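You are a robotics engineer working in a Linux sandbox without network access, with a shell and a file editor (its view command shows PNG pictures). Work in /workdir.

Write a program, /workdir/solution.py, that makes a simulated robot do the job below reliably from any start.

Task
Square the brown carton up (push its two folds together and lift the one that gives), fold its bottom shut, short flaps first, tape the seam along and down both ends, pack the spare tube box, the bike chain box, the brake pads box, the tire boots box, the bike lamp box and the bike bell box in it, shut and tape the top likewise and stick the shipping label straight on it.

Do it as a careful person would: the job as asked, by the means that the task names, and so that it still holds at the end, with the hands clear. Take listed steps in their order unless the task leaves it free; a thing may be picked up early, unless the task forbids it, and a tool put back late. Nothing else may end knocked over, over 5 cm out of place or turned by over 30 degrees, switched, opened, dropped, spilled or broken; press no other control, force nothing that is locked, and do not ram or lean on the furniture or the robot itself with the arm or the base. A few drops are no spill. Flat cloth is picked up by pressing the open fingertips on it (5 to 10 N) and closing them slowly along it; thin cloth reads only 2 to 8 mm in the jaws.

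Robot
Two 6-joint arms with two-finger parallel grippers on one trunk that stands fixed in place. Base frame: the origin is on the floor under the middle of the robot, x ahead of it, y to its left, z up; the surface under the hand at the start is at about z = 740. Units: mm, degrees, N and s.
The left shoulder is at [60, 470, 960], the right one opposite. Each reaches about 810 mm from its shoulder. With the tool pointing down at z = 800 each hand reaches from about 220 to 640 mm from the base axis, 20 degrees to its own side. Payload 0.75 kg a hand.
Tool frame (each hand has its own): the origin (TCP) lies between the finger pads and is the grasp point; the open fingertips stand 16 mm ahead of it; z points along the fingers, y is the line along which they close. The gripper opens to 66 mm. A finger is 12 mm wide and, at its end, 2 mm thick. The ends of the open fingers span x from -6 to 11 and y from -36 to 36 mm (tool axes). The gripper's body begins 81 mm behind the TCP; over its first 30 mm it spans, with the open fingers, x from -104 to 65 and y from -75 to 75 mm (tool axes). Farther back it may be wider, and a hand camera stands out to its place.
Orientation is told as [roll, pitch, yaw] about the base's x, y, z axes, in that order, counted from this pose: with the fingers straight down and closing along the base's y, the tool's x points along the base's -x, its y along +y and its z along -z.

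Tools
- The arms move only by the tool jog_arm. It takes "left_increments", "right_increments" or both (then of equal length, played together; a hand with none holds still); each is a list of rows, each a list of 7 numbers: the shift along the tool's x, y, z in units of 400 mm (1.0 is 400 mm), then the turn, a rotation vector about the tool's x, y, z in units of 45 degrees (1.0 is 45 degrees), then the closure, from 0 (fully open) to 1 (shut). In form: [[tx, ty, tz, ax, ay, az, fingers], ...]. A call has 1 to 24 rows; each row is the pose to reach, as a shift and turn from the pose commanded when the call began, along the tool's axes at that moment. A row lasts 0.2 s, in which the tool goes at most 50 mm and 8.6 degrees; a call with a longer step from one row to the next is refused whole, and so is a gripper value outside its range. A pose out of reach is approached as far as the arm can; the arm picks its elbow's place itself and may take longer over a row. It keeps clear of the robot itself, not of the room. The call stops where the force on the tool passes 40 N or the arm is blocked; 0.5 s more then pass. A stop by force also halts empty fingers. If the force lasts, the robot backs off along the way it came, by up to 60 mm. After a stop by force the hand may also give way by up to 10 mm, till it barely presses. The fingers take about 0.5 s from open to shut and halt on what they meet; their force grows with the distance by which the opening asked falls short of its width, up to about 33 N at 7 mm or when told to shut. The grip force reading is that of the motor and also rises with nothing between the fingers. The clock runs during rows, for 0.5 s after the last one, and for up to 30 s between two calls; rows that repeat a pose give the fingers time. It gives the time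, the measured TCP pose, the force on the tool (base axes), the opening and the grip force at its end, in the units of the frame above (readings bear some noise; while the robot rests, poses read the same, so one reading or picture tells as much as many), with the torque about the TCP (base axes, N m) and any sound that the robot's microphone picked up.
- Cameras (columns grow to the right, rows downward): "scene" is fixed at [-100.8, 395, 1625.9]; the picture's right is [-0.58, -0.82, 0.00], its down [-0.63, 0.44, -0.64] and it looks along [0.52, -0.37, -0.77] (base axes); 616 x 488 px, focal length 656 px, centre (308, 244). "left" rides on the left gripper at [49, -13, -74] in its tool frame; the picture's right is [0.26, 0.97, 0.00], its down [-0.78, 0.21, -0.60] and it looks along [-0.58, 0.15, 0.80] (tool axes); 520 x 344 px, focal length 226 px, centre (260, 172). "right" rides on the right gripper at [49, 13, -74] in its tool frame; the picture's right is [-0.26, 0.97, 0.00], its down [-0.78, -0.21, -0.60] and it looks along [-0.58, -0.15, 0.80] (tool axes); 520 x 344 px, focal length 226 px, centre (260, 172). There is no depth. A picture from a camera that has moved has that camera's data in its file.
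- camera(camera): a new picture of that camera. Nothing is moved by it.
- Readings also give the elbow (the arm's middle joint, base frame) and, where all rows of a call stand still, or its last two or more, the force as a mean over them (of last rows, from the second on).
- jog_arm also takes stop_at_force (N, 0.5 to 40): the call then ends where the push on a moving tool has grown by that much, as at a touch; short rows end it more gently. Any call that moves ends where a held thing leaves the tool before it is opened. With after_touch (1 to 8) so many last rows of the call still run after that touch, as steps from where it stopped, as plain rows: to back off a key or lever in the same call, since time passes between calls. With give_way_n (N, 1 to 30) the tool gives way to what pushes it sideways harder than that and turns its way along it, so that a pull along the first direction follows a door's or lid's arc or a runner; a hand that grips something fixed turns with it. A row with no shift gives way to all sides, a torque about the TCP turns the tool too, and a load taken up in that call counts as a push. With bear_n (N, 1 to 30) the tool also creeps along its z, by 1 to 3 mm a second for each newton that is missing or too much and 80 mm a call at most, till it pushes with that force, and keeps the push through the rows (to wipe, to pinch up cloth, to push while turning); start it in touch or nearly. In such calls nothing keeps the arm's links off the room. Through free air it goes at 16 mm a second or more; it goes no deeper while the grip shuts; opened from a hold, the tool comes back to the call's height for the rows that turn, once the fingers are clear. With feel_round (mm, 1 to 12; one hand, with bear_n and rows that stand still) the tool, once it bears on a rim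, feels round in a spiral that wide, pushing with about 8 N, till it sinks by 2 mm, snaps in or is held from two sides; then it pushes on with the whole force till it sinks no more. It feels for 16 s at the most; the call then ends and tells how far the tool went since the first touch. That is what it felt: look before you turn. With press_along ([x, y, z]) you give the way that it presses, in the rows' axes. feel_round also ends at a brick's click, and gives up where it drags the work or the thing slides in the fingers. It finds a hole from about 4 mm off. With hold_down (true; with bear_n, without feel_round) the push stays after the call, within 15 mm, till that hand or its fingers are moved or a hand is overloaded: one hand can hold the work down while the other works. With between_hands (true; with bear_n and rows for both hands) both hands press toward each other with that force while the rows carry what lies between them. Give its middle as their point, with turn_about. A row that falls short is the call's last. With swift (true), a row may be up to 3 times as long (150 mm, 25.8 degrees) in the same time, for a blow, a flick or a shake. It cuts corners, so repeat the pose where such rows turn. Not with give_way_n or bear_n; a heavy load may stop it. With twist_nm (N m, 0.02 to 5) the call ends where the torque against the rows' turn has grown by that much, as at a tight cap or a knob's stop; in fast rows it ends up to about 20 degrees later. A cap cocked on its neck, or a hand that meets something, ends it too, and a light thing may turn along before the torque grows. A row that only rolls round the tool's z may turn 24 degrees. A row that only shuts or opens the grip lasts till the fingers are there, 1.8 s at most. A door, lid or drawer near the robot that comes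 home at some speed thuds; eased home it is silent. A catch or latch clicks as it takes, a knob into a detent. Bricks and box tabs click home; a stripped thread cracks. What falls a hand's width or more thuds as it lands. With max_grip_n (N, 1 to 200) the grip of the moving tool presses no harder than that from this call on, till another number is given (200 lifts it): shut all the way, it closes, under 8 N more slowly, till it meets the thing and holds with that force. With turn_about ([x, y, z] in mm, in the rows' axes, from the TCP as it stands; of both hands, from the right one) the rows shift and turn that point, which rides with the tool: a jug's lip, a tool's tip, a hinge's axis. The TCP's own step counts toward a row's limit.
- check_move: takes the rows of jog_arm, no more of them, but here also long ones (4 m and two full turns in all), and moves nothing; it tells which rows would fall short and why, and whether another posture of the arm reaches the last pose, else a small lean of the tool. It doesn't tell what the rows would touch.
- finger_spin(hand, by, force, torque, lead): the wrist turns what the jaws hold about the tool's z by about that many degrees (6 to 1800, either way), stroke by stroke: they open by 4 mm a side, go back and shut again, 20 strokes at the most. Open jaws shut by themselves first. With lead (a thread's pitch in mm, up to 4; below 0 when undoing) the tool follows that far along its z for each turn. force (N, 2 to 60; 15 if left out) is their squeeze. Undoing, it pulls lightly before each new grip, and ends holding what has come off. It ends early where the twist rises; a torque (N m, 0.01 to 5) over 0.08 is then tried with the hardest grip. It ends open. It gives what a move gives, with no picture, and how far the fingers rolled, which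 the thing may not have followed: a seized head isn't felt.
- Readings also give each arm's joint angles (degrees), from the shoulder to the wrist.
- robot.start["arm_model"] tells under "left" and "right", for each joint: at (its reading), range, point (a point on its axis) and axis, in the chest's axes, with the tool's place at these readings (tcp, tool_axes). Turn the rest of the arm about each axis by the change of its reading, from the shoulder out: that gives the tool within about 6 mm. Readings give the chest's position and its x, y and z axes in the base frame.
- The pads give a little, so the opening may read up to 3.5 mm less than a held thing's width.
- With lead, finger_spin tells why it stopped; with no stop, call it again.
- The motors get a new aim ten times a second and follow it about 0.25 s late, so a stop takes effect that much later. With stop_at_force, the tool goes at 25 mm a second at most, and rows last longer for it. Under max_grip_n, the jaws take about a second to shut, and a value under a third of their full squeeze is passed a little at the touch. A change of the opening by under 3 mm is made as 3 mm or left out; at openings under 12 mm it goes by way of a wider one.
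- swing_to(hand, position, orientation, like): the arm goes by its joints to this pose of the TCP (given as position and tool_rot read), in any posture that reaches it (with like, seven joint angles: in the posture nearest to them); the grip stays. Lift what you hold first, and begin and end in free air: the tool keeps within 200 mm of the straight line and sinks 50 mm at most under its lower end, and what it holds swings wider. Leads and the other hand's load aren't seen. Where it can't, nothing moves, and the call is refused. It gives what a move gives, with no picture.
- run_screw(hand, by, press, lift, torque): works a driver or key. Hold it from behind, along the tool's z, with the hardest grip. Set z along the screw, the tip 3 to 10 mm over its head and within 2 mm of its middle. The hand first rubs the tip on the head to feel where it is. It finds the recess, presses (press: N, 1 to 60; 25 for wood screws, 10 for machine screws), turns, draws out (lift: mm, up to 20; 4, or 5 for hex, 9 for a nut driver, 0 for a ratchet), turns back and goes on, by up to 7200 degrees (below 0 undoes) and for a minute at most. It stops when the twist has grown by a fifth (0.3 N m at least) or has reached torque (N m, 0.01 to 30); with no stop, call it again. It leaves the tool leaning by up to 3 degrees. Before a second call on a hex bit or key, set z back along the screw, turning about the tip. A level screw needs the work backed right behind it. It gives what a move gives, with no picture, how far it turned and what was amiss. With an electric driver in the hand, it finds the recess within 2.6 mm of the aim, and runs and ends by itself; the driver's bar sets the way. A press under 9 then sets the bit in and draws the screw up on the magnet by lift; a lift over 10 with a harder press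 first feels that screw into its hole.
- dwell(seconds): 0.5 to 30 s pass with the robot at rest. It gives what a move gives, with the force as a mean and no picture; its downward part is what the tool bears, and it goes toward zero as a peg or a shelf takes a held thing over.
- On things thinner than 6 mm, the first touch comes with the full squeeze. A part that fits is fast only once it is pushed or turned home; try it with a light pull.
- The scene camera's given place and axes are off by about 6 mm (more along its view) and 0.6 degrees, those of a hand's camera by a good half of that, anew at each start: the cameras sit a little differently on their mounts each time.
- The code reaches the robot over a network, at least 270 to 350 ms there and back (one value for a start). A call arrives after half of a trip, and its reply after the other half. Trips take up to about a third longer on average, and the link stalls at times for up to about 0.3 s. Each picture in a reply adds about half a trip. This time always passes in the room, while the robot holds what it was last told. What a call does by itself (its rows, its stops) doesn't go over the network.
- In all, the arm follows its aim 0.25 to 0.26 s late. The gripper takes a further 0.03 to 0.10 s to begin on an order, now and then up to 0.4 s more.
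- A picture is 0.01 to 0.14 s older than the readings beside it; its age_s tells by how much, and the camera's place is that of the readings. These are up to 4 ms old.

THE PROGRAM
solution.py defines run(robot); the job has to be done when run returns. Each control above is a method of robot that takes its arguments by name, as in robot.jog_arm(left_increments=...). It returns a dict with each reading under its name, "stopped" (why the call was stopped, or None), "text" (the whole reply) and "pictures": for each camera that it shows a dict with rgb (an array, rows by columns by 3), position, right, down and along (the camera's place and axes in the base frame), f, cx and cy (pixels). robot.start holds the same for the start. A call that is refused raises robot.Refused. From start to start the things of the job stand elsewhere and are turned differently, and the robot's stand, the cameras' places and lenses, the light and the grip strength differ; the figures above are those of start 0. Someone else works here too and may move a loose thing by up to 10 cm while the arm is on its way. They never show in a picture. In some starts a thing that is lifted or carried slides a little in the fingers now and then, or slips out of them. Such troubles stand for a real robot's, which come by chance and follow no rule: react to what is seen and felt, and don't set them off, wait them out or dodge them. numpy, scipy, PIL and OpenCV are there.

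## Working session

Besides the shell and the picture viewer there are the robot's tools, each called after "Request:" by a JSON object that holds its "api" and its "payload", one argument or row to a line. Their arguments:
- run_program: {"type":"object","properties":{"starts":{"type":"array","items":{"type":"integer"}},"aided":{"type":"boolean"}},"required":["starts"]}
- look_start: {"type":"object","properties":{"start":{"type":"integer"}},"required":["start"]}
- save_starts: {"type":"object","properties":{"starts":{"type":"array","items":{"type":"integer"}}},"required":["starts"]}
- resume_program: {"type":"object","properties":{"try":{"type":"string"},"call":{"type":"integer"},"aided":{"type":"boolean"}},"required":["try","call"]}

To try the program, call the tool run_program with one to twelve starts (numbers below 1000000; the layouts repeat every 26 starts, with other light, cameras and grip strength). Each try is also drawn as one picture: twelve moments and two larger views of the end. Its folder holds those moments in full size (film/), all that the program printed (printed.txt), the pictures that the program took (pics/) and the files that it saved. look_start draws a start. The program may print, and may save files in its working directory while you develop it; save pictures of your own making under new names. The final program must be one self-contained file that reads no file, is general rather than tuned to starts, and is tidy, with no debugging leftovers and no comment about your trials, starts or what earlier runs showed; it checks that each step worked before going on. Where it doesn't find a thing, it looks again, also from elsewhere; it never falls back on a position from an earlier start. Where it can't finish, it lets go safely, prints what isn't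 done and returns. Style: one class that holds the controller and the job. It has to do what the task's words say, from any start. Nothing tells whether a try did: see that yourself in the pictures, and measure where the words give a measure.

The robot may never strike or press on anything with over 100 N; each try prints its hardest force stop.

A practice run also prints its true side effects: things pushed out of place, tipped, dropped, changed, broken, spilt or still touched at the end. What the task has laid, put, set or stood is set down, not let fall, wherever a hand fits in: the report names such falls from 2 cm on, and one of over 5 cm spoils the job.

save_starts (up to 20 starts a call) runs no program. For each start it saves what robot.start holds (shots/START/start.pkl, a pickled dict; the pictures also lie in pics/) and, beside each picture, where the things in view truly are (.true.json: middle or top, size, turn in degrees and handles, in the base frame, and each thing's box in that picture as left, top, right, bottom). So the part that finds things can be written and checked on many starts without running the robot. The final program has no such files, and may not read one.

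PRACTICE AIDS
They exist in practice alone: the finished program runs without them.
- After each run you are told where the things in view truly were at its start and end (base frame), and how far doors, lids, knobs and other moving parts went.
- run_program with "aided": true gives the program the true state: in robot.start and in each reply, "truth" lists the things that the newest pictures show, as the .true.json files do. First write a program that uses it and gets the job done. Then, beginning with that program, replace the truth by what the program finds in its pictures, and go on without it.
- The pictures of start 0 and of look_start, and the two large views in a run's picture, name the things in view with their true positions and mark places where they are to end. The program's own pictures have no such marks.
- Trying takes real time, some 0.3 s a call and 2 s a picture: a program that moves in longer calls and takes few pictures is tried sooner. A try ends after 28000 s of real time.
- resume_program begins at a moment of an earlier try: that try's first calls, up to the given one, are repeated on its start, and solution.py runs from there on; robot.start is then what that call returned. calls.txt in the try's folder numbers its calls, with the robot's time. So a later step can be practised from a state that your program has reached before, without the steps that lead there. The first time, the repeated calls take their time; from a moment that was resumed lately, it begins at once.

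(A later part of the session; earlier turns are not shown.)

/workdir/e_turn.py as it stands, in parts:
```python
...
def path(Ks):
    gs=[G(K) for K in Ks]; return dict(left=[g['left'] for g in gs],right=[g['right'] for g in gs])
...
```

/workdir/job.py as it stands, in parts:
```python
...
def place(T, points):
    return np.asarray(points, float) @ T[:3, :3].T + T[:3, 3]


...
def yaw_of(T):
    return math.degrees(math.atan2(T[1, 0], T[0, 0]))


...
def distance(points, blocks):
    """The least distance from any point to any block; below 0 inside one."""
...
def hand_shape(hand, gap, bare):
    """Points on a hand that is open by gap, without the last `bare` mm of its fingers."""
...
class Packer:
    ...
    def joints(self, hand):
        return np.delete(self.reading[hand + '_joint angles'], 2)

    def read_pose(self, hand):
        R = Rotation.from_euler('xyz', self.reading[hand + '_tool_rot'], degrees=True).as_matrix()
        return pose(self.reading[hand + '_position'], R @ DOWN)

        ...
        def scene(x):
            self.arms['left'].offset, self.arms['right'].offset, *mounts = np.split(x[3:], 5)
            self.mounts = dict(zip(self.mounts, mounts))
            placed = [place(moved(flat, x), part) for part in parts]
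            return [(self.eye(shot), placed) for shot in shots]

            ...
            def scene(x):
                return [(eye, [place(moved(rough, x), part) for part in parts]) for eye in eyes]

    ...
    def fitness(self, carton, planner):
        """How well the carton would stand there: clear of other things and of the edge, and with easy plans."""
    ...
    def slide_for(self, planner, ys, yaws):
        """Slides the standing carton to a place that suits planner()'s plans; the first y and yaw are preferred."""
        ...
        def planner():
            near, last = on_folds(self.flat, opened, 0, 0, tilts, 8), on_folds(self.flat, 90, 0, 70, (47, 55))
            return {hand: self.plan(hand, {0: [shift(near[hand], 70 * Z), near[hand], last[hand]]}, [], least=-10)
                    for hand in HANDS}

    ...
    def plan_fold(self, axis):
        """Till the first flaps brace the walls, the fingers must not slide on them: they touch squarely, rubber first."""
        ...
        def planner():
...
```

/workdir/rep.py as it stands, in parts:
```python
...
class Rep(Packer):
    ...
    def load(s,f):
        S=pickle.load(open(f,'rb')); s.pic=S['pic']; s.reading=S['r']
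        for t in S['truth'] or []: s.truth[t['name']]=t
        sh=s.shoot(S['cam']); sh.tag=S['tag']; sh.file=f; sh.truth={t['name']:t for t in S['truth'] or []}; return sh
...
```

```bash
cd /workdir && for d in runs/085_*; do echo -n "${d#runs/085_start}: "; grep " roll " $d/log.txt | grep -E "roller\[-?[0-9]+ -1[12][0-9] -[234][0-9]\].*rip" | sed 's/.*roller//' | head -3 | tr '\n' '|'; echo; done | cut -c1-170; grep " roll " runs/07[78]_*/log.txt | grep -E " -1[0-9][0-9] .*snap" | head; grep offsets runs/085_start98/log.txt;  awk '/== tape1/{f=1} /== over/{f=0} f' runs/085_start98/log.txt | grep " roll " | tail -13 | cut -c1-100; cat sh.py | head -20
```

```text
53: [3 -121 -35]g22.8 T1.04 rip|[4 -119 -35]g22.4 T0.95 rip|
62: [2 -114 -37]g23.2 T1.24 rip|
79: [3 -116 -36]g23.1 T1.10 rip|[2 -116 -35]g23.4 T1.19 rip|
81: [5 -112 -35]g23.2 T0.99 rip|[4 -116 -36]g23.3 T1.18 rip|
82: [3 -121 -36]g22.0 T0.95 rip|[1 -122 -36]g22.4 T1.01 rip|
85: [3 -118 -36]g22.3 T1.03 rip|[2 -115 -37]g23.0 T1.13 rip|
86: [1 -122 -40]g22.6 T1.00 rip|[3 -122 -38]g22.6 T0.99 rip|
88: [4 -120 -35]g22.4 T0.95 rip|
90: [1 -122 -36]g22.0 T1.13 rip|[3 -120 -36]g22.6 T0.91 rip|
92: [2 -115 -36]g23.2 T0.86 rip|[5 -115 -36]g23.2 T1.02 rip|
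95: [2 -117 -35]g22.4 T1.05 rip|[4 -117 -34]g23.4 T1.02 rip|
98: [3 -115 -37]g23.3 T0.80 rip|[6 -115 -36]g23.7 T1.09 rip, snap, rip|[4 -114 -36]g23.5 T1.01 rip, snap, rip|
  offsets [ 0.2 -0.  -0.1  0.9 -2.2 -2.8] [-0.5 -0.3  0.2 -0.2  0.5  2.9] edge 228.0 flat [369.9  51.6] 33
#294 roll roller[-1 123 13]g21.8 T0.55
#295 roll roller[-2 135 7]g21.8 T0.55
#296 roll roller[1 135 -8]g21.8 T0.39
#297 roll roller[5 117 -11]g23.5 T1.11 rip
#298 roll roller[4 117 -21]g23.5 T0.79
#299 roll roller[4 117 -25]g23.5 T0.98 rip
#300 roll roller[3 115 -23]g23.3 T0.31
#301 roll roller[2 115 -22]g23.3 T0.36
#302 roll roller[2 117 -22]g23.3 T0.35 snap
#303 roll roller[2 118 -22]g23.3 T0.38
#304 roll roller[3 119 -22]g23.3 T0.34
#305 roll roller[3 120 -23]g23.3 T0.34
#306 roll roller[-1 160 59]g23.1 T0.28
# sh.py run n1 n2 ... : montage of those shots (nearest at or after n, optional camera letter)
from rep import *
ims=[]; run=sys.argv[1]; W=int(os.environ.get('W',400))
for a in sys.argv[2:]:
    if 'start' in a: run=a; continue
    cam={'l':'left','r':'right','s':'scene'}.get(a[-1],''); n=int(a.rstrip('lrs'))
    f=[f for f in sorted(glob.glob(f'/workdir/runs/{run}/shot_*{cam}.pkl')) if int(f.split('shot_')[1][:4])>=n][0]
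    im=pickle.load(open(f,'rb'))['pic']['rgb'][:,:,::-1].copy()
    if f.endswith('scene.pkl') and os.environ.get('CROP','1')=='1': im=im[60:400,60:570].copy()
    cv2.putText(im,f.split('shot_')[1][:6],(5,22),0,.7,(255,255,0),2); ims.append(im)
mont(ims,int(os.environ.get('C',3)),W)
```

View /workdir/runs/085_start98/film.png

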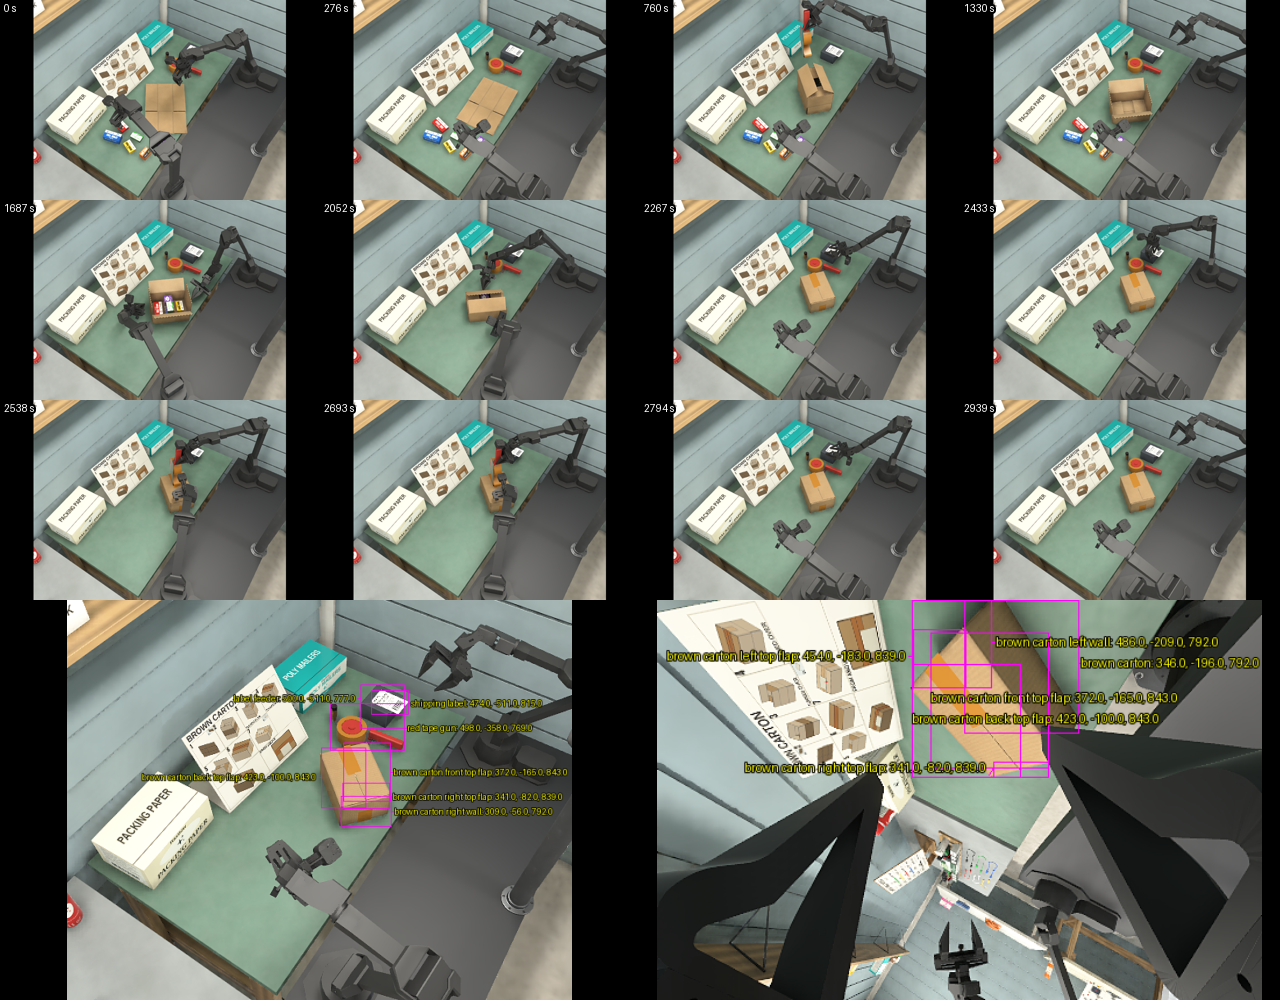

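```bash
cd /workdir && grep -n "for force in (" src_07[347]/p3_job.py | cut -c1-120; grep " roll " runs/0[67]*_*/log.txt | grep -E "roller\[-?[0-9]+ -1[0-9][0-9] -[234][0-9]\]g2(3.[5-9]|4)" | cut -c6-110 | head -12; grep -h " roll .*snap" runs/085_start98/log.txt | cut -c1-80; grep " roll " runs/0[4567]*_*/log.txt | grep -E " -1[0-9][0-9] .*snap" | head -5
```

```text
src_073/p3_job.py:223:        for force in (8, 13, 17):
src_073/p3_job.py:521:        for force in (10, 11, 13):
src_074/p3_job.py:249:            for force in (8, 13, 17):
src_074/p3_job.py:581:        for force in (10, 11, 13):
src_077/p3_job.py:250:            for force in (8, 13, 17):
src_077/p3_job.py:623:        for force in (10, 11, 13):
073_start21/log.txt:#419 roll roller[5 -114 -29]g23.8 T1.21
073_start7/log.txt:#410 roll roller[6 -108 -25]g23.6 T1.15
073_start7/log.txt:#500 roll roller[6 -107 -24]g23.6 T1.26
074_start3/log.txt:#842 roll roller[2 -113 -28]g23.6 T1.28 rip
074_start4/log.txt:#309 roll roller[4 -114 -30]g23.7 T0.98 rip
077_start4/log.txt:#325 roll roller[6 -113 -28]g23.8 T0.93 rip
077_start4/log.txt:#846 roll roller[6 -114 -28]g23.8 T0.98 rip
077_start5/log.txt:#860 roll roller[0 -113 -28]g23.5 T1.07 rip
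078_start14/log.txt:#894 roll roller[5 -113 -36]g23.6 T1.02 rip
078_start19/log.txt:#286 roll roller[5 -116 -35]g23.6 T1.06 rip
078_start19/log.txt:#813 roll roller[3 -116 -34]g23.6 T1.13 rip
#302 roll roller[2 117 -22]g23.3 T0.35 snap
#786 roll roller[6 -115 -36]g23.7 T1.09 rip, snap, rip
#787 roll roller[5 -114 -1]g23.5 T0.78 snap, rip, rip
#842 roll roller[4 -114 -36]g23.5 T1.01 rip, snap, rip
#843 roll roller[6 -113 0]g23.3 T0.74 snap, rip, rip
#911 roll roller[4 -115 -36]g23.5 T1.20 rip, snap, rip
#912 roll roller[5 -114 -3]g23.3 T1.09 snap, rip, rip
#967 roll roller[5 -114 -37]g23.5 T1.23 rip, snap, rip
#968 roll roller[7 -113 -1]g23.3 T1.11 snap, rip, rip
#1035 roll roller[4 -111 -3]g23.5 T1.00 snap, rip, snap, rip, rip
```

```bash
cd /workdir && cat > t56.py <<'E'
from rep import *
class S(Rep):
    def carry(s,planner,force): raise StopIteration(planner())
d='runs/085_start62'; f=[f for f in sorted(glob.glob(d+'/shot_*scene.pkl')) if int(f.split('shot_')[1][:4])>=724][0]
P=pickle.load(open(f,'rb')); print(f,{k:v for k,v in P['r'].items() if 'reach' in k or k=='stopped'}, P['r']['text'][:400])
s=S(); st=P['state']; st.pop('calls'); s.__dict__.update(st); s.reading=P['r']
print(s.joints('right'),s.arms['right'].offset,s.read_pose('right'),s.edge)
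try: s.slide_for(lambda:s.plan_fold(X),(0,-25,25),(-52,-58,-48))
except StopIteration as e:
    p=e.value['right']; print(p.key,p.score,p.q,p.frames[-1][:2,3],yaw_of(p.frames[-1]))
    for T in p.path[:2]:
        pts=place(T,hand_shape('right',0,0)); print(T[:3,3],distance(pts,s.things['platform']),pts[pts[:,0].argmin()])
print('now',distance(place(s.read_pose('right'),hand_shape('right',0,0)),s.things['platform']),s.fitness(s.carton,lambda:s.plan_fold(X)))
E
python3 t56.py | cut -c1-700 | head -20; grep -A3 -m1 TROUBLE runs/085_start62/log.txt | cut -c1-150; grep -l "out of reach" runs/0[5-8]*/log.txt | tr '\n' ' '
```

```text
runs/085_start62/shot_0724_scene.pkl {'stopped': None, 'right hand out of reach, approached as far as the arm can': "row 9 (row 9: the arm would meet the robot's body; short by 18.0 mm and 3.0 degrees)"} t: 1984.8
left_position: [507.4, 113.4, 827.1]
left_tool_rot: [-49.6, -61.2, -40.5]
left_wrist_force: [-8.9, 3.8, 4.0]
left_ft_torque: [-0.06, 0.02, -0.19]
left_finger_gap: 0.0
left_gripper_force: 16.8
left_joint angles: [20.0, 52.0, 0.0, 81.9, 87.4, 65.9, -108.1]
left_elbow: [317.0, 377.1, 1098.0]
right_position: [242.6, -93.9, 850.3]
right_tool_rot: [-67.6, -71.2, 162.4]
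right_wrist_force: [1.0,
[ 42.4  35.  136.6 -52.5 -77.7 -10.8] [-2.3 -0.4  0.2  5.6 -0.6  1.7] [[  0.3  -0.9  -0.1 242.6]
 [ -0.1  -0.1   1.  -93.9]
 [ -0.9  -0.3  -0.1 850.3]
 [  0.    0.    0.    1. ]] 283.0
(75, 1) 8.82302911189249 [ 39.8  40.7 137.7 -46.9 -78.   -9.2] [400.  25.] -52.0
[ 263.6 -114.7  810.9] 5.605335997900748 [ 177.  -211.3  853.8]
[286.4 -95.3 810.9] 27.4083274799157 [ 199.9 -191.8  853.8]
now 3.9525401229187764 5.498118728518197
TROUBLE 723 a move was cut short (out of reach) ['shut', 'fold', 'slide_for', 'carry']
  see 724 trouble ktf=-45 kw=91 ftf=-44 ltf=88 lw=88 rtf=90 rw=88 off [-1.   1.5 -0.  -1.4] 0.9
#725 retreat l[493 94 804]e[0 0 0]F[-9 4 4] r[278 -87 851]e[0 0 0]F[1 1 3]
#726 set_grip l[494 93 803]e[1 -1 -1]F[-10 4 4]g10.1
runs/072_start8/log.txt runs/074_start0/log.txt runs/074_start21/log.txt runs/074_start3/log.txt runs/085_start62/log.txt runs/085_start88/log.txt 
```

```bash
cd /workdir && cat cfg.json && wc -l src/*.py && cat src/p0_head.py | head -220
```

```text
{}
   417 src/p0_head.py
   204 src/p0b_pic.py
   284 src/p1_ctl.py
   344 src/p2_see.py
   886 src/p3_job.py
  2135 total
"""Erects a carton, tapes its bottom, packs six boxes, tapes its top and labels it.

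Poses are 4 x 4 matrices in the base frame (mm), angles are in degrees. The carton's pose is that of the middle of
its upper rim, with y along the seam and z out of the opening.
"""
import contextlib
import functools
import itertools
import math
from types import SimpleNamespace

import cv2
import numpy as np
from numpy.linalg import inv, norm
from scipy.ndimage import binary_closing, binary_erosion, binary_opening, correlate1d
from scipy.optimize import least_squares
from scipy.spatial.transform import Rotation

X, Y, Z = np.eye(3)
HANDS = ('left', 'right')
SIDE = {'left': 1, 'right': -1}
DOWN = np.diag([-1.0, 1.0, -1.0])
TABLE = 740.0
# What a step raises when a check fails or a picture makes no sense.
TROUBLES = (RuntimeError, ValueError, LookupError)

# The arms: joint ranges, and how their joints sag, stick and yield (degrees per N m; degrees; degrees per N m).
RANGE = np.array([[-175, 175], [-104, 70], [2, 178], [-175, 175], [-105, 126], [-175, 175.0]])
SAG = np.array([0, 0.14, 0.12, 0.9, 0.55, 3])
PLAY = np.array([0.15, 0.72, 0.4, 0.25, 0.27, 0.25])
YIELD = np.array([0.87, 0.25, 0.2, 0.8, 0.3, 3])
TIP = np.array([4, 0, 16.0])
# The moment of the arm's own weight (N m) up to which the shoulder can still lift the tape gun.
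STRONGEST = 9.5

# The carton: half its outer width and length, the walls' height, the flaps' depth.
HALF_W, HALF_L, WALL, FLAP = 83.0, 118.0, 101.0, 80.0
CARTON = ('walls', 'short flaps', 'long flaps', 'load')
# The sides of its flaps, the short ones first, and the angles at which they rest: 0 is upright and 90 shut.
SIDES = (Y, -Y, X, -X)
SPLAYED, TUCKED, FOLDED = -46, 100, 52
# Squaring it up, stage by stage: the squeeze, how far it is opened, rocked up and slid, and the hands' tilts.
SQUARING = ((8, 25), (6, 45), (3, 60, 0, 15, (29, 33)), (3, 75, 0, 40, (34, 42)), (3, 85, 0, 70, (45, 48)),
            (2, 92, 0, 80, (48, 50)), (2, 95, 8, 80, (52, 52)), (2, 100, 18, 70, (55, 55)), (2, 110, 25, 70, (55, 55)),
            (2, 120, 32, 70, (55, 55)), (2, 130, 38, 70, (55, 55)), (2, 137, 42, 70, (55, 55)))

# The tape gun as it lies on its side: x from the handle to the roller, y toward the tape's tail, z up.
ROLLER = np.array([141.5, -50.5, 0])
ROLLER_R = 12.0
GUN_Z = TABLE + 29
GRIP_X, GRIP_Z = -40.0, -4.0
# Its course: the roller's place along and over the seam and the gun's nod, from the far end to TAB down the near one.
END, FAR, NEAR, TAB = HALF_L + ROLLER_R, 36, -60, 40
COURSE = [(-END - 45, 60, 5), (-END - 20, -31, FAR), (-END, -31, FAR), (-END, 0, FAR - 6), (-HALF_L, 12, 15), (-20, 12, -20),
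          (HALF_L - 15, 12, -45), (END, -TAB, NEAR), (END, -TAB, -25), (END + 30, -30, -25), (END + 30, 60, -25)]

# The label: its length and width, its height on the feeder, and its place across the seam. Its x points from its
# free end onto the feeder.
LABEL = (114.0, 76.0)
LABEL_Z = TABLE + 75
LABEL_X = -38.0

BOXES = {'spare tube box': (105, 50, 40), 'bike chain box': (100, 52, 24), 'brake pads box': (75, 45, 22),
         'tire boots box': (70, 40, 22), 'bike lamp box': (60, 45, 35), 'bike bell box': (55, 52, 38)}
BOX_PAINTS = dict(zip(BOXES, ('blue', 'red', 'yellow', 'green', 'orange', 'purple')))
# Where each box goes, in this order: across and along the carton, and what it stands on, from the rim. Flat boxes
# lie at the ends and the rest in the middle, so that the short flaps can swing far in.
STOWAGE = {'bike chain box': (14, 66, -96), 'brake pads box': (20, -64, -96), 'spare tube box': (8, 0, -99),
           'bike bell box': (42, 0, -59), 'bike lamp box': (-23, 0, -59), 'tire boots box': (-28, 0, -24)}

# Colours in the plane of log(red / green) and log(blue / green): direction and its spread, least and most distance.
PAINTS = {'table': (-142, 24, 0.13, 0.37), 'card': (-60, 16, 0.25, 0.62), 'orange': (-58, 17, 0.6, 9),
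          'red': (-5, 22, 0.3, 9), 'yellow': (-88, 12, 0.28, 9), 'green': (-135, 22, 0.42, 9), 'blue': (133, 24, 0.3, 9),
          'purple': (60, 22, 0.3, 9), 'white': (0, 181, 0, 0.12)}
CARD = ('card', 'orange')
TABLE_TINT, CARD_TINT, CASTS = (-0.19, -0.15), (0.19, -0.33), np.linspace(-0.2, 0.2, 41)

# The postures from which each arm looks over the table; they differ in every joint, to tell the joints' errors apart.
SURVEY = np.array([[43, 46, 41, 26, 99, 33], [78, 52, 34, -22, 97, 67], [21, -6, 147, -90, -49, 146],
                   [20, 24, 90, -125, -73, -123], [35, -11, 131, 32, 34, -55], [83, -7, 134, -78, 44, -93],
                   [52, 43, 47, -15, 76, -147], [34, 23, 64, -36, 74, -157], [29, 4, 88, -35, 94, -80.0]])
WATCH = np.array([4, -41, 124, 24, 68, -110.0])


# ---------------------------------------------------------------------------------------------------- geometry

def cos_sin(angle):
    return math.cos(math.radians(angle)), math.sin(math.radians(angle))


def rx(angle):
    c, s = cos_sin(angle)
    return np.array([[1, 0, 0], [0, c, -s], [0, s, c]])


def ry(angle):
    c, s = cos_sin(angle)
    return np.array([[c, 0, s], [0, 1, 0], [-s, 0, c]])


def rz(angle):
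    c, s = cos_sin(angle)
    return np.array([[c, -s, 0], [s, c, 0], [0, 0, 1]])


def rot(vector):
    return Rotation.from_rotvec(vector, degrees=True).as_matrix()


def rotvec(R):
    return Rotation.from_matrix(R).as_rotvec(degrees=True)


def wrap(angle, period=360):
    return (angle + period / 2) % period - period / 2


def unit(v):
    return np.asarray(v, float) / norm(v)


def cross(a, b):
    return np.array([a[1] * b[2] - a[2] * b[1], a[2] * b[0] - a[0] * b[2], a[0] * b[1] - a[1] * b[0]], float)


def axes(z, x):
    """The rotation with this z axis and its x axis as near to x as can be."""
    z = unit(z)
    y = unit(cross(z, x))
    return np.array([cross(y, z), y, z]).T


def pose(p, R=np.eye(3)):
    T = np.eye(4)
    T[:3, :3], T[:3, 3] = R, p
    return T


def place(T, points):
    return np.asarray(points, float) @ T[:3, :3].T + T[:3, 3]


def shift(T, by):
    return pose(T[:3, 3] + by, T[:3, :3])


def turn(T, R, about):
    return pose(about + R @ (T[:3, 3] - about), R @ T[:3, :3])


def blend(A, B, u):
    R = A[:3, :3] @ rot(u * rotvec(A[:3, :3].T @ B[:3, :3]))
    return pose(A[:3, 3] + u * (B[:3, 3] - A[:3, 3]), R)


def stretch(A, B, speed, rate):
    """In how many steps of at most speed mm and rate degrees A becomes B."""
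    angle = math.degrees(math.acos(min(1, max(-1, ((A[:3, :3] * B[:3, :3]).sum() - 1) / 2))))
    return max(1, math.ceil(max(norm(B[:3, 3] - A[:3, 3]) / speed, angle / rate) - 1e-4))


def alike(A, B, mm, degrees):
    return stretch(A, B, mm, degrees) == 1


def between(A, B, n):
    return [blend(A, B, k / n) for k in range(1, n)] + [B]


def dense(path):
    return path[:1] + [T for A, B in zip(path, path[1:]) for T in between(A, B, stretch(A, B, 36, 12))]


def yaw_of(T):
    return math.degrees(math.atan2(T[1, 0], T[0, 0]))


def block(T, centre, size):
    """An obstacle: a cuboid with this centre and size in the frame T."""
    return T @ pose(centre), np.array(size) / 2


def distance(points, blocks):
    """The least distance from any point to any block; below 0 inside one."""
    least = 999.0
    for T, half in blocks:
        d = np.abs((points - T[:3, 3]) @ T[:3, :3]) - half
        d = d[d.max(1) < least]
        if len(d):
            least = min(least, (norm(np.maximum(d, 0), axis=1) + np.minimum(d.max(1), 0)).min())
    return least


def shell(x, y, z, step=13):
    """Points all over a cuboid with these extents."""
    lines = [np.linspace(a, b, int((b - a) / step) + 2) for a, b in (x, y, z)]
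    points = np.array(list(itertools.product(*lines)))
    return points[np.any([(points[:, i] == v[0]) | (points[:, i] == v[-1]) for i, v in enumerate(lines)], axis=0)]


def skin(blocks, step=25):
    """Points all over the blocks."""
    return np.vstack([place(T, shell(*np.c_[-half, half], step)) for T, half in blocks])


# -------------------------------------------------------------------------------------------------------- arms

def chain(hand, q):
    """The tool's pose, and a point on and the direction of each joint's axis."""
    s = -SIDE[hand]
    shoulder = np.array([60, -470 * s, 960.0])
    R1 = rz(s * q[0])
    R3 = R1 @ ry(q[1] + q[2])
    R4 = R3 @ rz(s * q[3])
    R6 = R4 @ ry(q[4]) @ rz(s * q[5])
    elbow = shoulder + R1 @ ry(q[1]) @ [59.6, 0, 300]
    wrist = elbow + 300 * R3[:, 2]
    return (pose(wrist + 199.7 * R6[:, 2], R6), np.array([shoulder, shoulder, elbow, wrist, wrist, wrist]),
            np.array([s * Z, R1[:, 1], R1[:, 1], s * R3[:, 2], R4[:, 1], s * R6[:, 2]]))
```

```bash
cd /workdir && cat src/p1_ctl.py | head -520
```

```text
class Packer:
    """The controller of both arms, their eyes, and the job."""

    def __init__(self, robot):
        self.robot = robot
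        self.reading = robot.start
        self.sounds = []
        self.arms = {h: SimpleNamespace(offset=np.zeros(6), q=self.joints(h), sent=self.read_pose(h), play=np.zeros(6),
                                        grip=0.0, push=np.zeros(3), contact=TIP, load=None, cargo=None, adrift=False)
                     for h in HANDS}
        self.things = {'table': [block(np.eye(4), [500, 0, TABLE - 50], [2000, 2000, 100])],
                       'platform': [block(np.eye(4), [0, 0, 735], [350, 1200, 204])]}
        self.mounts, self.casts = {camera: np.zeros(6) for camera in (*HANDS, 'scene')}, {}
        self.boxes, self.packed = {}, {}
        self.flat = self.carton = self.doubt = self.label = self.pinch = None
        self.gun = self.gun_home = self.held = self.rack = self.edge = self.station = None
        self.opened, self.skew, self.depth, self.flaps = 0, 0, WALL + FLAP, np.zeros(4)

    # ---------------------------------------------------------------------------------------------- controller

    def call(self, name, **arguments):
        reply = getattr(self.robot, name)(**arguments)
        if 'left_position' in reply:
            self.reading = reply
        if reply.get('heard'):
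            self.sounds.append(str(reply['heard']))
        return reply

    def heard(self, sound):
        return ' '.join(self.sounds).count(sound)

    def wait(self, seconds):
        self.call('dwell', seconds=seconds)

    def joints(self, hand):
        return np.delete(self.reading[hand + '_joint angles'], 2)

    def read_pose(self, hand):
        R = Rotation.from_euler('xyz', self.reading[hand + '_tool_rot'], degrees=True).as_matrix()
        return pose(self.reading[hand + '_position'], R @ DOWN)

    def gap(self, hand):
        return self.reading[hand + '_finger_gap']

    def where(self, hand):
        """Where the tool truly is."""
        q = self.joints(hand)
        return forward(hand, q + self.arms[hand].offset) @ inv(forward(hand, q)) @ self.read_pose(hand)

    def aim(self, hand):
        """Where the tool is meant to be."""
        return forward(hand, self.arms[hand].q)

    def lag(self, hand):
        return (self.aim(hand) - self.where(hand))[:3, 3]

    def order(self, hand, q, play, push):
        """The joint angles to ask for, so that the soft arm comes to q and pushes with that force."""
        arm = self.arms[hand]
        forces = [(push, arm.contact)] + ([(9.81 * arm.load[0] * Z, arm.load[1])] if arm.load else [])
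        return q - arm.offset - SAG * own_weight(hand, q) + PLAY * play + YIELD * torques(hand, q, forces)

    def firmest(self, hand, direction):
        """The hardest push in that direction that does not take the arm's command too far from where the arm is."""
        loose, pushing = (forward(hand, self.order(hand, self.arms[hand].q, 0, force * direction)) for force in (0, 1))
        return 70 / norm((pushing - loose)[:3, 3])

    def go(self, paths=None, speed=30, rate=6, push=None, grip=None, rows=1, hold=0, **options):
        """Moves the hands together along their paths, at most speed mm and rate degrees a row.

        push gives the force that a hand is to reach on the way, grip its closure. A stop raises an error.
        """
        paths = {h: list(p) if isinstance(p, list) else [p] for h, p in (paths or {}).items()}
        push, grip = push or {}, grip or {}
        for hand in (*push, *grip):
            paths.setdefault(hand, [self.aim(hand)])
        legs = max(map(len, paths.values()))
        paths = {h: [self.aim(h)] + p + p[-1:] * (legs - len(p)) for h, p in paths.items()}
        poses = {h: [] for h in paths}
        for i in range(legs):
            ends = [p[i:i + 2] for p in paths.values()]
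            n = max(rows, *(stretch(A, B, speed, rate) for A, B in ends))
            for hand, (A, B) in zip(paths, ends):
                poses[hand] += between(A, B, n)
        self.follow({h: trace(h, p, self.arms[h].q) for h, p in poses.items()}, push, grip, hold, options)

    def set_grip(self, closure, *hands):
        """Opens or shuts empty fingers."""
        grip = {hand: closure for hand in hands or HANDS if self.arms[hand].grip != closure}
        if grip:
            self.go(grip=grip, hold=3)

    def bend(self, hand, q, speed=25):
        """Goes straight in the joints to q, easing in and out, at about speed mm a row."""
        start = self.arms[hand].q
        shares = (1 - np.cos(np.linspace(0, np.pi, math.ceil(sweep(q - start) / speed) + 3)[1:])) / 2
        self.follow({hand: start + np.outer(shares, q - start)}, {}, {}, 0, {})

    def follow(self, angles, push, grip, hold, options):
        """Takes the arms through these joint angles, in rows that are short enough."""
        steps = {h: self.steps(h, a, push.get(h), hold) for h, a in angles.items()}
        for i in reversed(range(max(map(len, steps.values())))):
            ends = {h: (s[i - 1][0] if i else self.arms[h].sent, s[i][0]) for h, s in steps.items()}
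            n = max(stretch(A, B, 45, 8) for A, B in ends.values())
            for hand, some in steps.items():
                some[i:i + 1] = [(T, *some[i][1:]) for T in between(*ends[hand], n)]
        for hand, closure in grip.items():
            self.arms[hand].grip = closure
        while any(steps.values()):
            self.send({h: s[:24] for h, s in steps.items()}, options)
            steps = {h: s[24:] for h, s in steps.items()}

    def steps(self, hand, angles, push, hold):
        """For each row: the pose to ask for, the posture that is meant, the joints' play and the push."""
        arm = self.arms[hand]
        if angles is None or spare_range(angles - arm.offset) < 0.5:
            raise RuntimeError(f'the {hand} arm cannot follow its path')
        change = 0 if push is None else push - arm.push
        steps, last, play = [], arm.q, arm.play
        for i, q in enumerate(angles):
            last, play = q, np.clip(play + (q - last) / 0.25, -1, 1)
            force = arm.push + change * (i + 1) / len(angles)
            steps.append((forward(hand, self.order(hand, q, play, force)), q, play, force))
        return steps + steps[-1:] * hold

    def send(self, steps, options):
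        """Plays the rows of one call."""
        increments = {}
        for hand, some in steps.items():
            arm = self.arms[hand]
            moves = [inv(arm.sent) @ step[0] for step in some]
            increments[hand + '_increments'] = [
                [*map(float, M[:3, 3] / 400), *map(float, rotvec(M[:3, :3]) / 45), float(arm.grip)] for M in moves]
        reply = self.call('jog_arm', **increments, **options)
        for hand, some in steps.items():
            arm = self.arms[hand]
            arm.sent, arm.q, arm.play, arm.push = some[-1]
        if reply['stopped'] or any('out of reach' in key for key in reply):
            short = max(norm(self.where(hand)[:3, 3] - self.aim(hand)[:3, 3]) for hand in steps)
            for hand in steps:
                self.halted(hand)
            if reply['stopped'] or short > 20:
                raise RuntimeError(f"a move was cut short ({reply['stopped'] or 'out of reach'})")

    def halted(self, hand):
        """After a stop, the arm's command is only guessed from its posture, until a swing sets it anew."""
        arm = self.arms[hand]
        arm.q, arm.play, arm.push, arm.adrift = self.joints(hand) + arm.offset, np.zeros(6), np.zeros(3), True
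        arm.sent = forward(hand, self.order(hand, arm.q, arm.play, arm.push))

    def swing(self, hand, q):
        """Goes straight in the joints to q in short swings; unlike rows, these can pass a straight wrist."""
        arm = self.arms[hand]
        arm.play, arm.push = np.clip(arm.play + (q - arm.q) / 0.25, -1, 1), np.zeros(3)
        for goal in np.linspace(arm.q, q, int(sweep(q - arm.q) / 90) + 2)[1:]:
            asked = self.order(hand, goal, arm.play, arm.push)
            T = forward(hand, asked)
            angles = Rotation.from_matrix(T[:3, :3] @ DOWN).as_euler('xyz', degrees=True)
            try:
                reply = self.call('swing_to', hand=hand, position=T[:3, 3].tolist(), orientation=angles.tolist(),
                                  like=np.insert(asked, 2, 0).tolist())
            except self.robot.Refused:
                self.bend(hand, goal, 8)
                continue
            arm.sent, arm.q, arm.adrift = T, goal, False
            if reply['stopped']:
                self.halted(hand)
                raise RuntimeError(f"a swing was cut short ({reply['stopped']})")

    # ------------------------------------------------------------------------------------------------ planning

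    def world(self, *without):
        return [b for name, blocks in self.things.items() if name not in without for b in blocks]

    def other_arm(self, hand):
        other = HANDS[hand == 'left']
        held = gun_blocks(self.aim(other) @ self.held) if other == 'right' and self.held is not None else []
        return arm_blocks(other, self.arms[other].q) + held

    def room(self, hand, q, blocks, gap=0, bare=0):
        """How far the hand, its cargo and the forearm keep from the blocks."""
        T, points, _ = chain(hand, q)
        shape, cargo = hand_shape(hand, gap, bare), self.arms[hand].cargo
        if cargo is not None:
            shape = np.vstack([shape, cargo])
        near = [b for b in blocks if distance(place(T, [[0, 0, -80]]), [b]) < 300]
        return min(distance(place(T, shape), near), distance(np.linspace(points[2], points[3], 8), blocks) - 32)

    def plan(self, hand, ways, blocks, gap=0, bare=25, enough=20, least=0):
        """Of the ways ({key: path}) the one with most ease and room: its key, path, first posture and score."""
        arm, options = self.arms[hand], []
        for key, path in ways.items():
            poses = dense(path)
            for q in inverse(hand, path[0]):
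                angles = trace(hand, poses, q)
                spare = least if angles is None else ease(angles - arm.offset)
                if spare > least:
                    options.append((min(spare, enough) + spare / 50 - np.abs(angles[0] - arm.q).sum() / 300, key, angles))
        best = None
        for bound, key, angles in sorted(options, key=lambda option: -option[0]):
            if best and bound < best.score:
                break
            score = bound
            for q in angles[::-1]:
                score = min(score, 1.5 * self.room(hand, q, blocks, gap, bare) + bound / 50)
                if score < (best.score if best else least - 3):
                    break
            else:
                best = SimpleNamespace(key=key, path=ways[key], q=angles[0], score=score)
        if not best:
            raise RuntimeError(f'the {hand} arm finds no free way')
        return best

    def route(self, hand, start, goal):
        """Postures between which the arm can swing straight from start to goal, well clear of all things."""
        blocks, gap = self.world() + self.other_arm(hand), 10 * round(self.gap(hand) / 10)
        ends = [(p, self.room(hand, p, blocks, gap)) for p in (start, goal)]
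        chance = np.random.default_rng(0)

        @functools.lru_cache(None)
        def free(a, b, wanted):
            return all(self.room(hand, p, blocks, gap) > min(wanted, *(room - 3 + sweep(p - q) / 12 for q, room in ends))
                       for p in np.linspace(a, b, math.ceil(sweep(np.subtract(b, a)) / 35) + 2))

        def exits(q, wanted):
            back = -forward(hand, q)[:3, 2]
            firsts = [[q]] + [[q, nudged(hand, q, by)] for by in (90 * Z, 70 * back, 50 * (back + Z))]
            changes = [[-out, -by, -by / 4, 0, 0, 0] for by, out in ((12, 0), (25, 0), (25, 20), (40, 0), (50, 30))]
            changes += list(chance.normal([-5, -25, -5, 0, 0, 0], [20, 15, 15, 30, 30, 30], (6, 6)))
            ways = firsts + [way + [way[-1] + change] for way in firsts for change in changes]
            ways = [[tuple(np.clip(p, RANGE[:, 0] + 8, RANGE[:, 1] - 8)) if i else tuple(p) for i, p in enumerate(way)]
                    for way in ways]
            return [way for way in ways if all(free(a, b, wanted) for a, b in zip(way, way[1:]))]

        for wanted in (25, 12, 12, 6, 6):
            if free(tuple(start), tuple(goal), wanted):
                return [goal]
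            routes = [out + back[::-1] for out, back in itertools.product(exits(start, wanted), exits(goal, wanted))]
            for stops in sorted(routes, key=lambda r: sum(map(sweep, np.diff(r, axis=0))) + 60 * len(r))[:600]:
                if all(free(a, b, wanted) for a, b in zip(stops, stops[1:])):
                    return np.array(stops[1:])
        raise RuntimeError(f'the {hand} arm finds no way through the air')

    def travel(self, hand, q):
        """Brings the arm through free air to the posture q."""
        arm = self.arms[hand]
        if sweep(q - arm.q) < 1:
            return
        for stop in self.route(hand, arm.q, q):
            line = np.linspace(arm.q, stop, 60)
            for straight, part in itertools.groupby(line, lambda p: abs(p[4] - arm.offset[4]) < 10):
                (self.swing if straight else self.bend)(hand, list(part)[-1])
        if arm.adrift:
            self.swing(hand, q)

    def park(self, *hands):
        """Takes the hands aside, where they watch the middle of the table, and opens them if they are empty."""
        for hand in hands or HANDS:
            self.travel(hand, WATCH)
            if self.arms[hand].cargo is None:
                self.set_grip(0, hand)

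    def face(self, hand, point, sights, far):
        """A shot of a point along one of the lines of sight, past the hand's open fingers."""
        gaze, ways = axes([-0.33, 0.09 * SIDE[hand], 0.94], X), {}
        for (i, sight), roll in itertools.product(enumerate(sights), range(0, 360, 20)):
            R = axes(sight, X + 0.01 * Y) @ rz(roll) @ gaze.T
            ways[i, roll] = [pose(point - far * unit(sight) - R @ [49, -13 * SIDE[hand], -74], R)]
        plan = self.plan(hand, ways, self.world() + self.other_arm(hand), 66, 0, enough=30, least=8)
        self.set_grip(0, hand)
        self.travel(hand, plan.q)
        return self.shoot(hand)

    def both(self, plans):
        """Brings both hands to the start of their plans; where one is in the other's way, it goes first."""
        for order in (HANDS, HANDS[::-1]):
            first, second = order
            if self.room(first, plans[first].q, self.other_arm(first)) > 30:
                break
        else:
            self.park(second)
        self.travel(first, plans[first].q)
        self.travel(second, plans[second].q)
```

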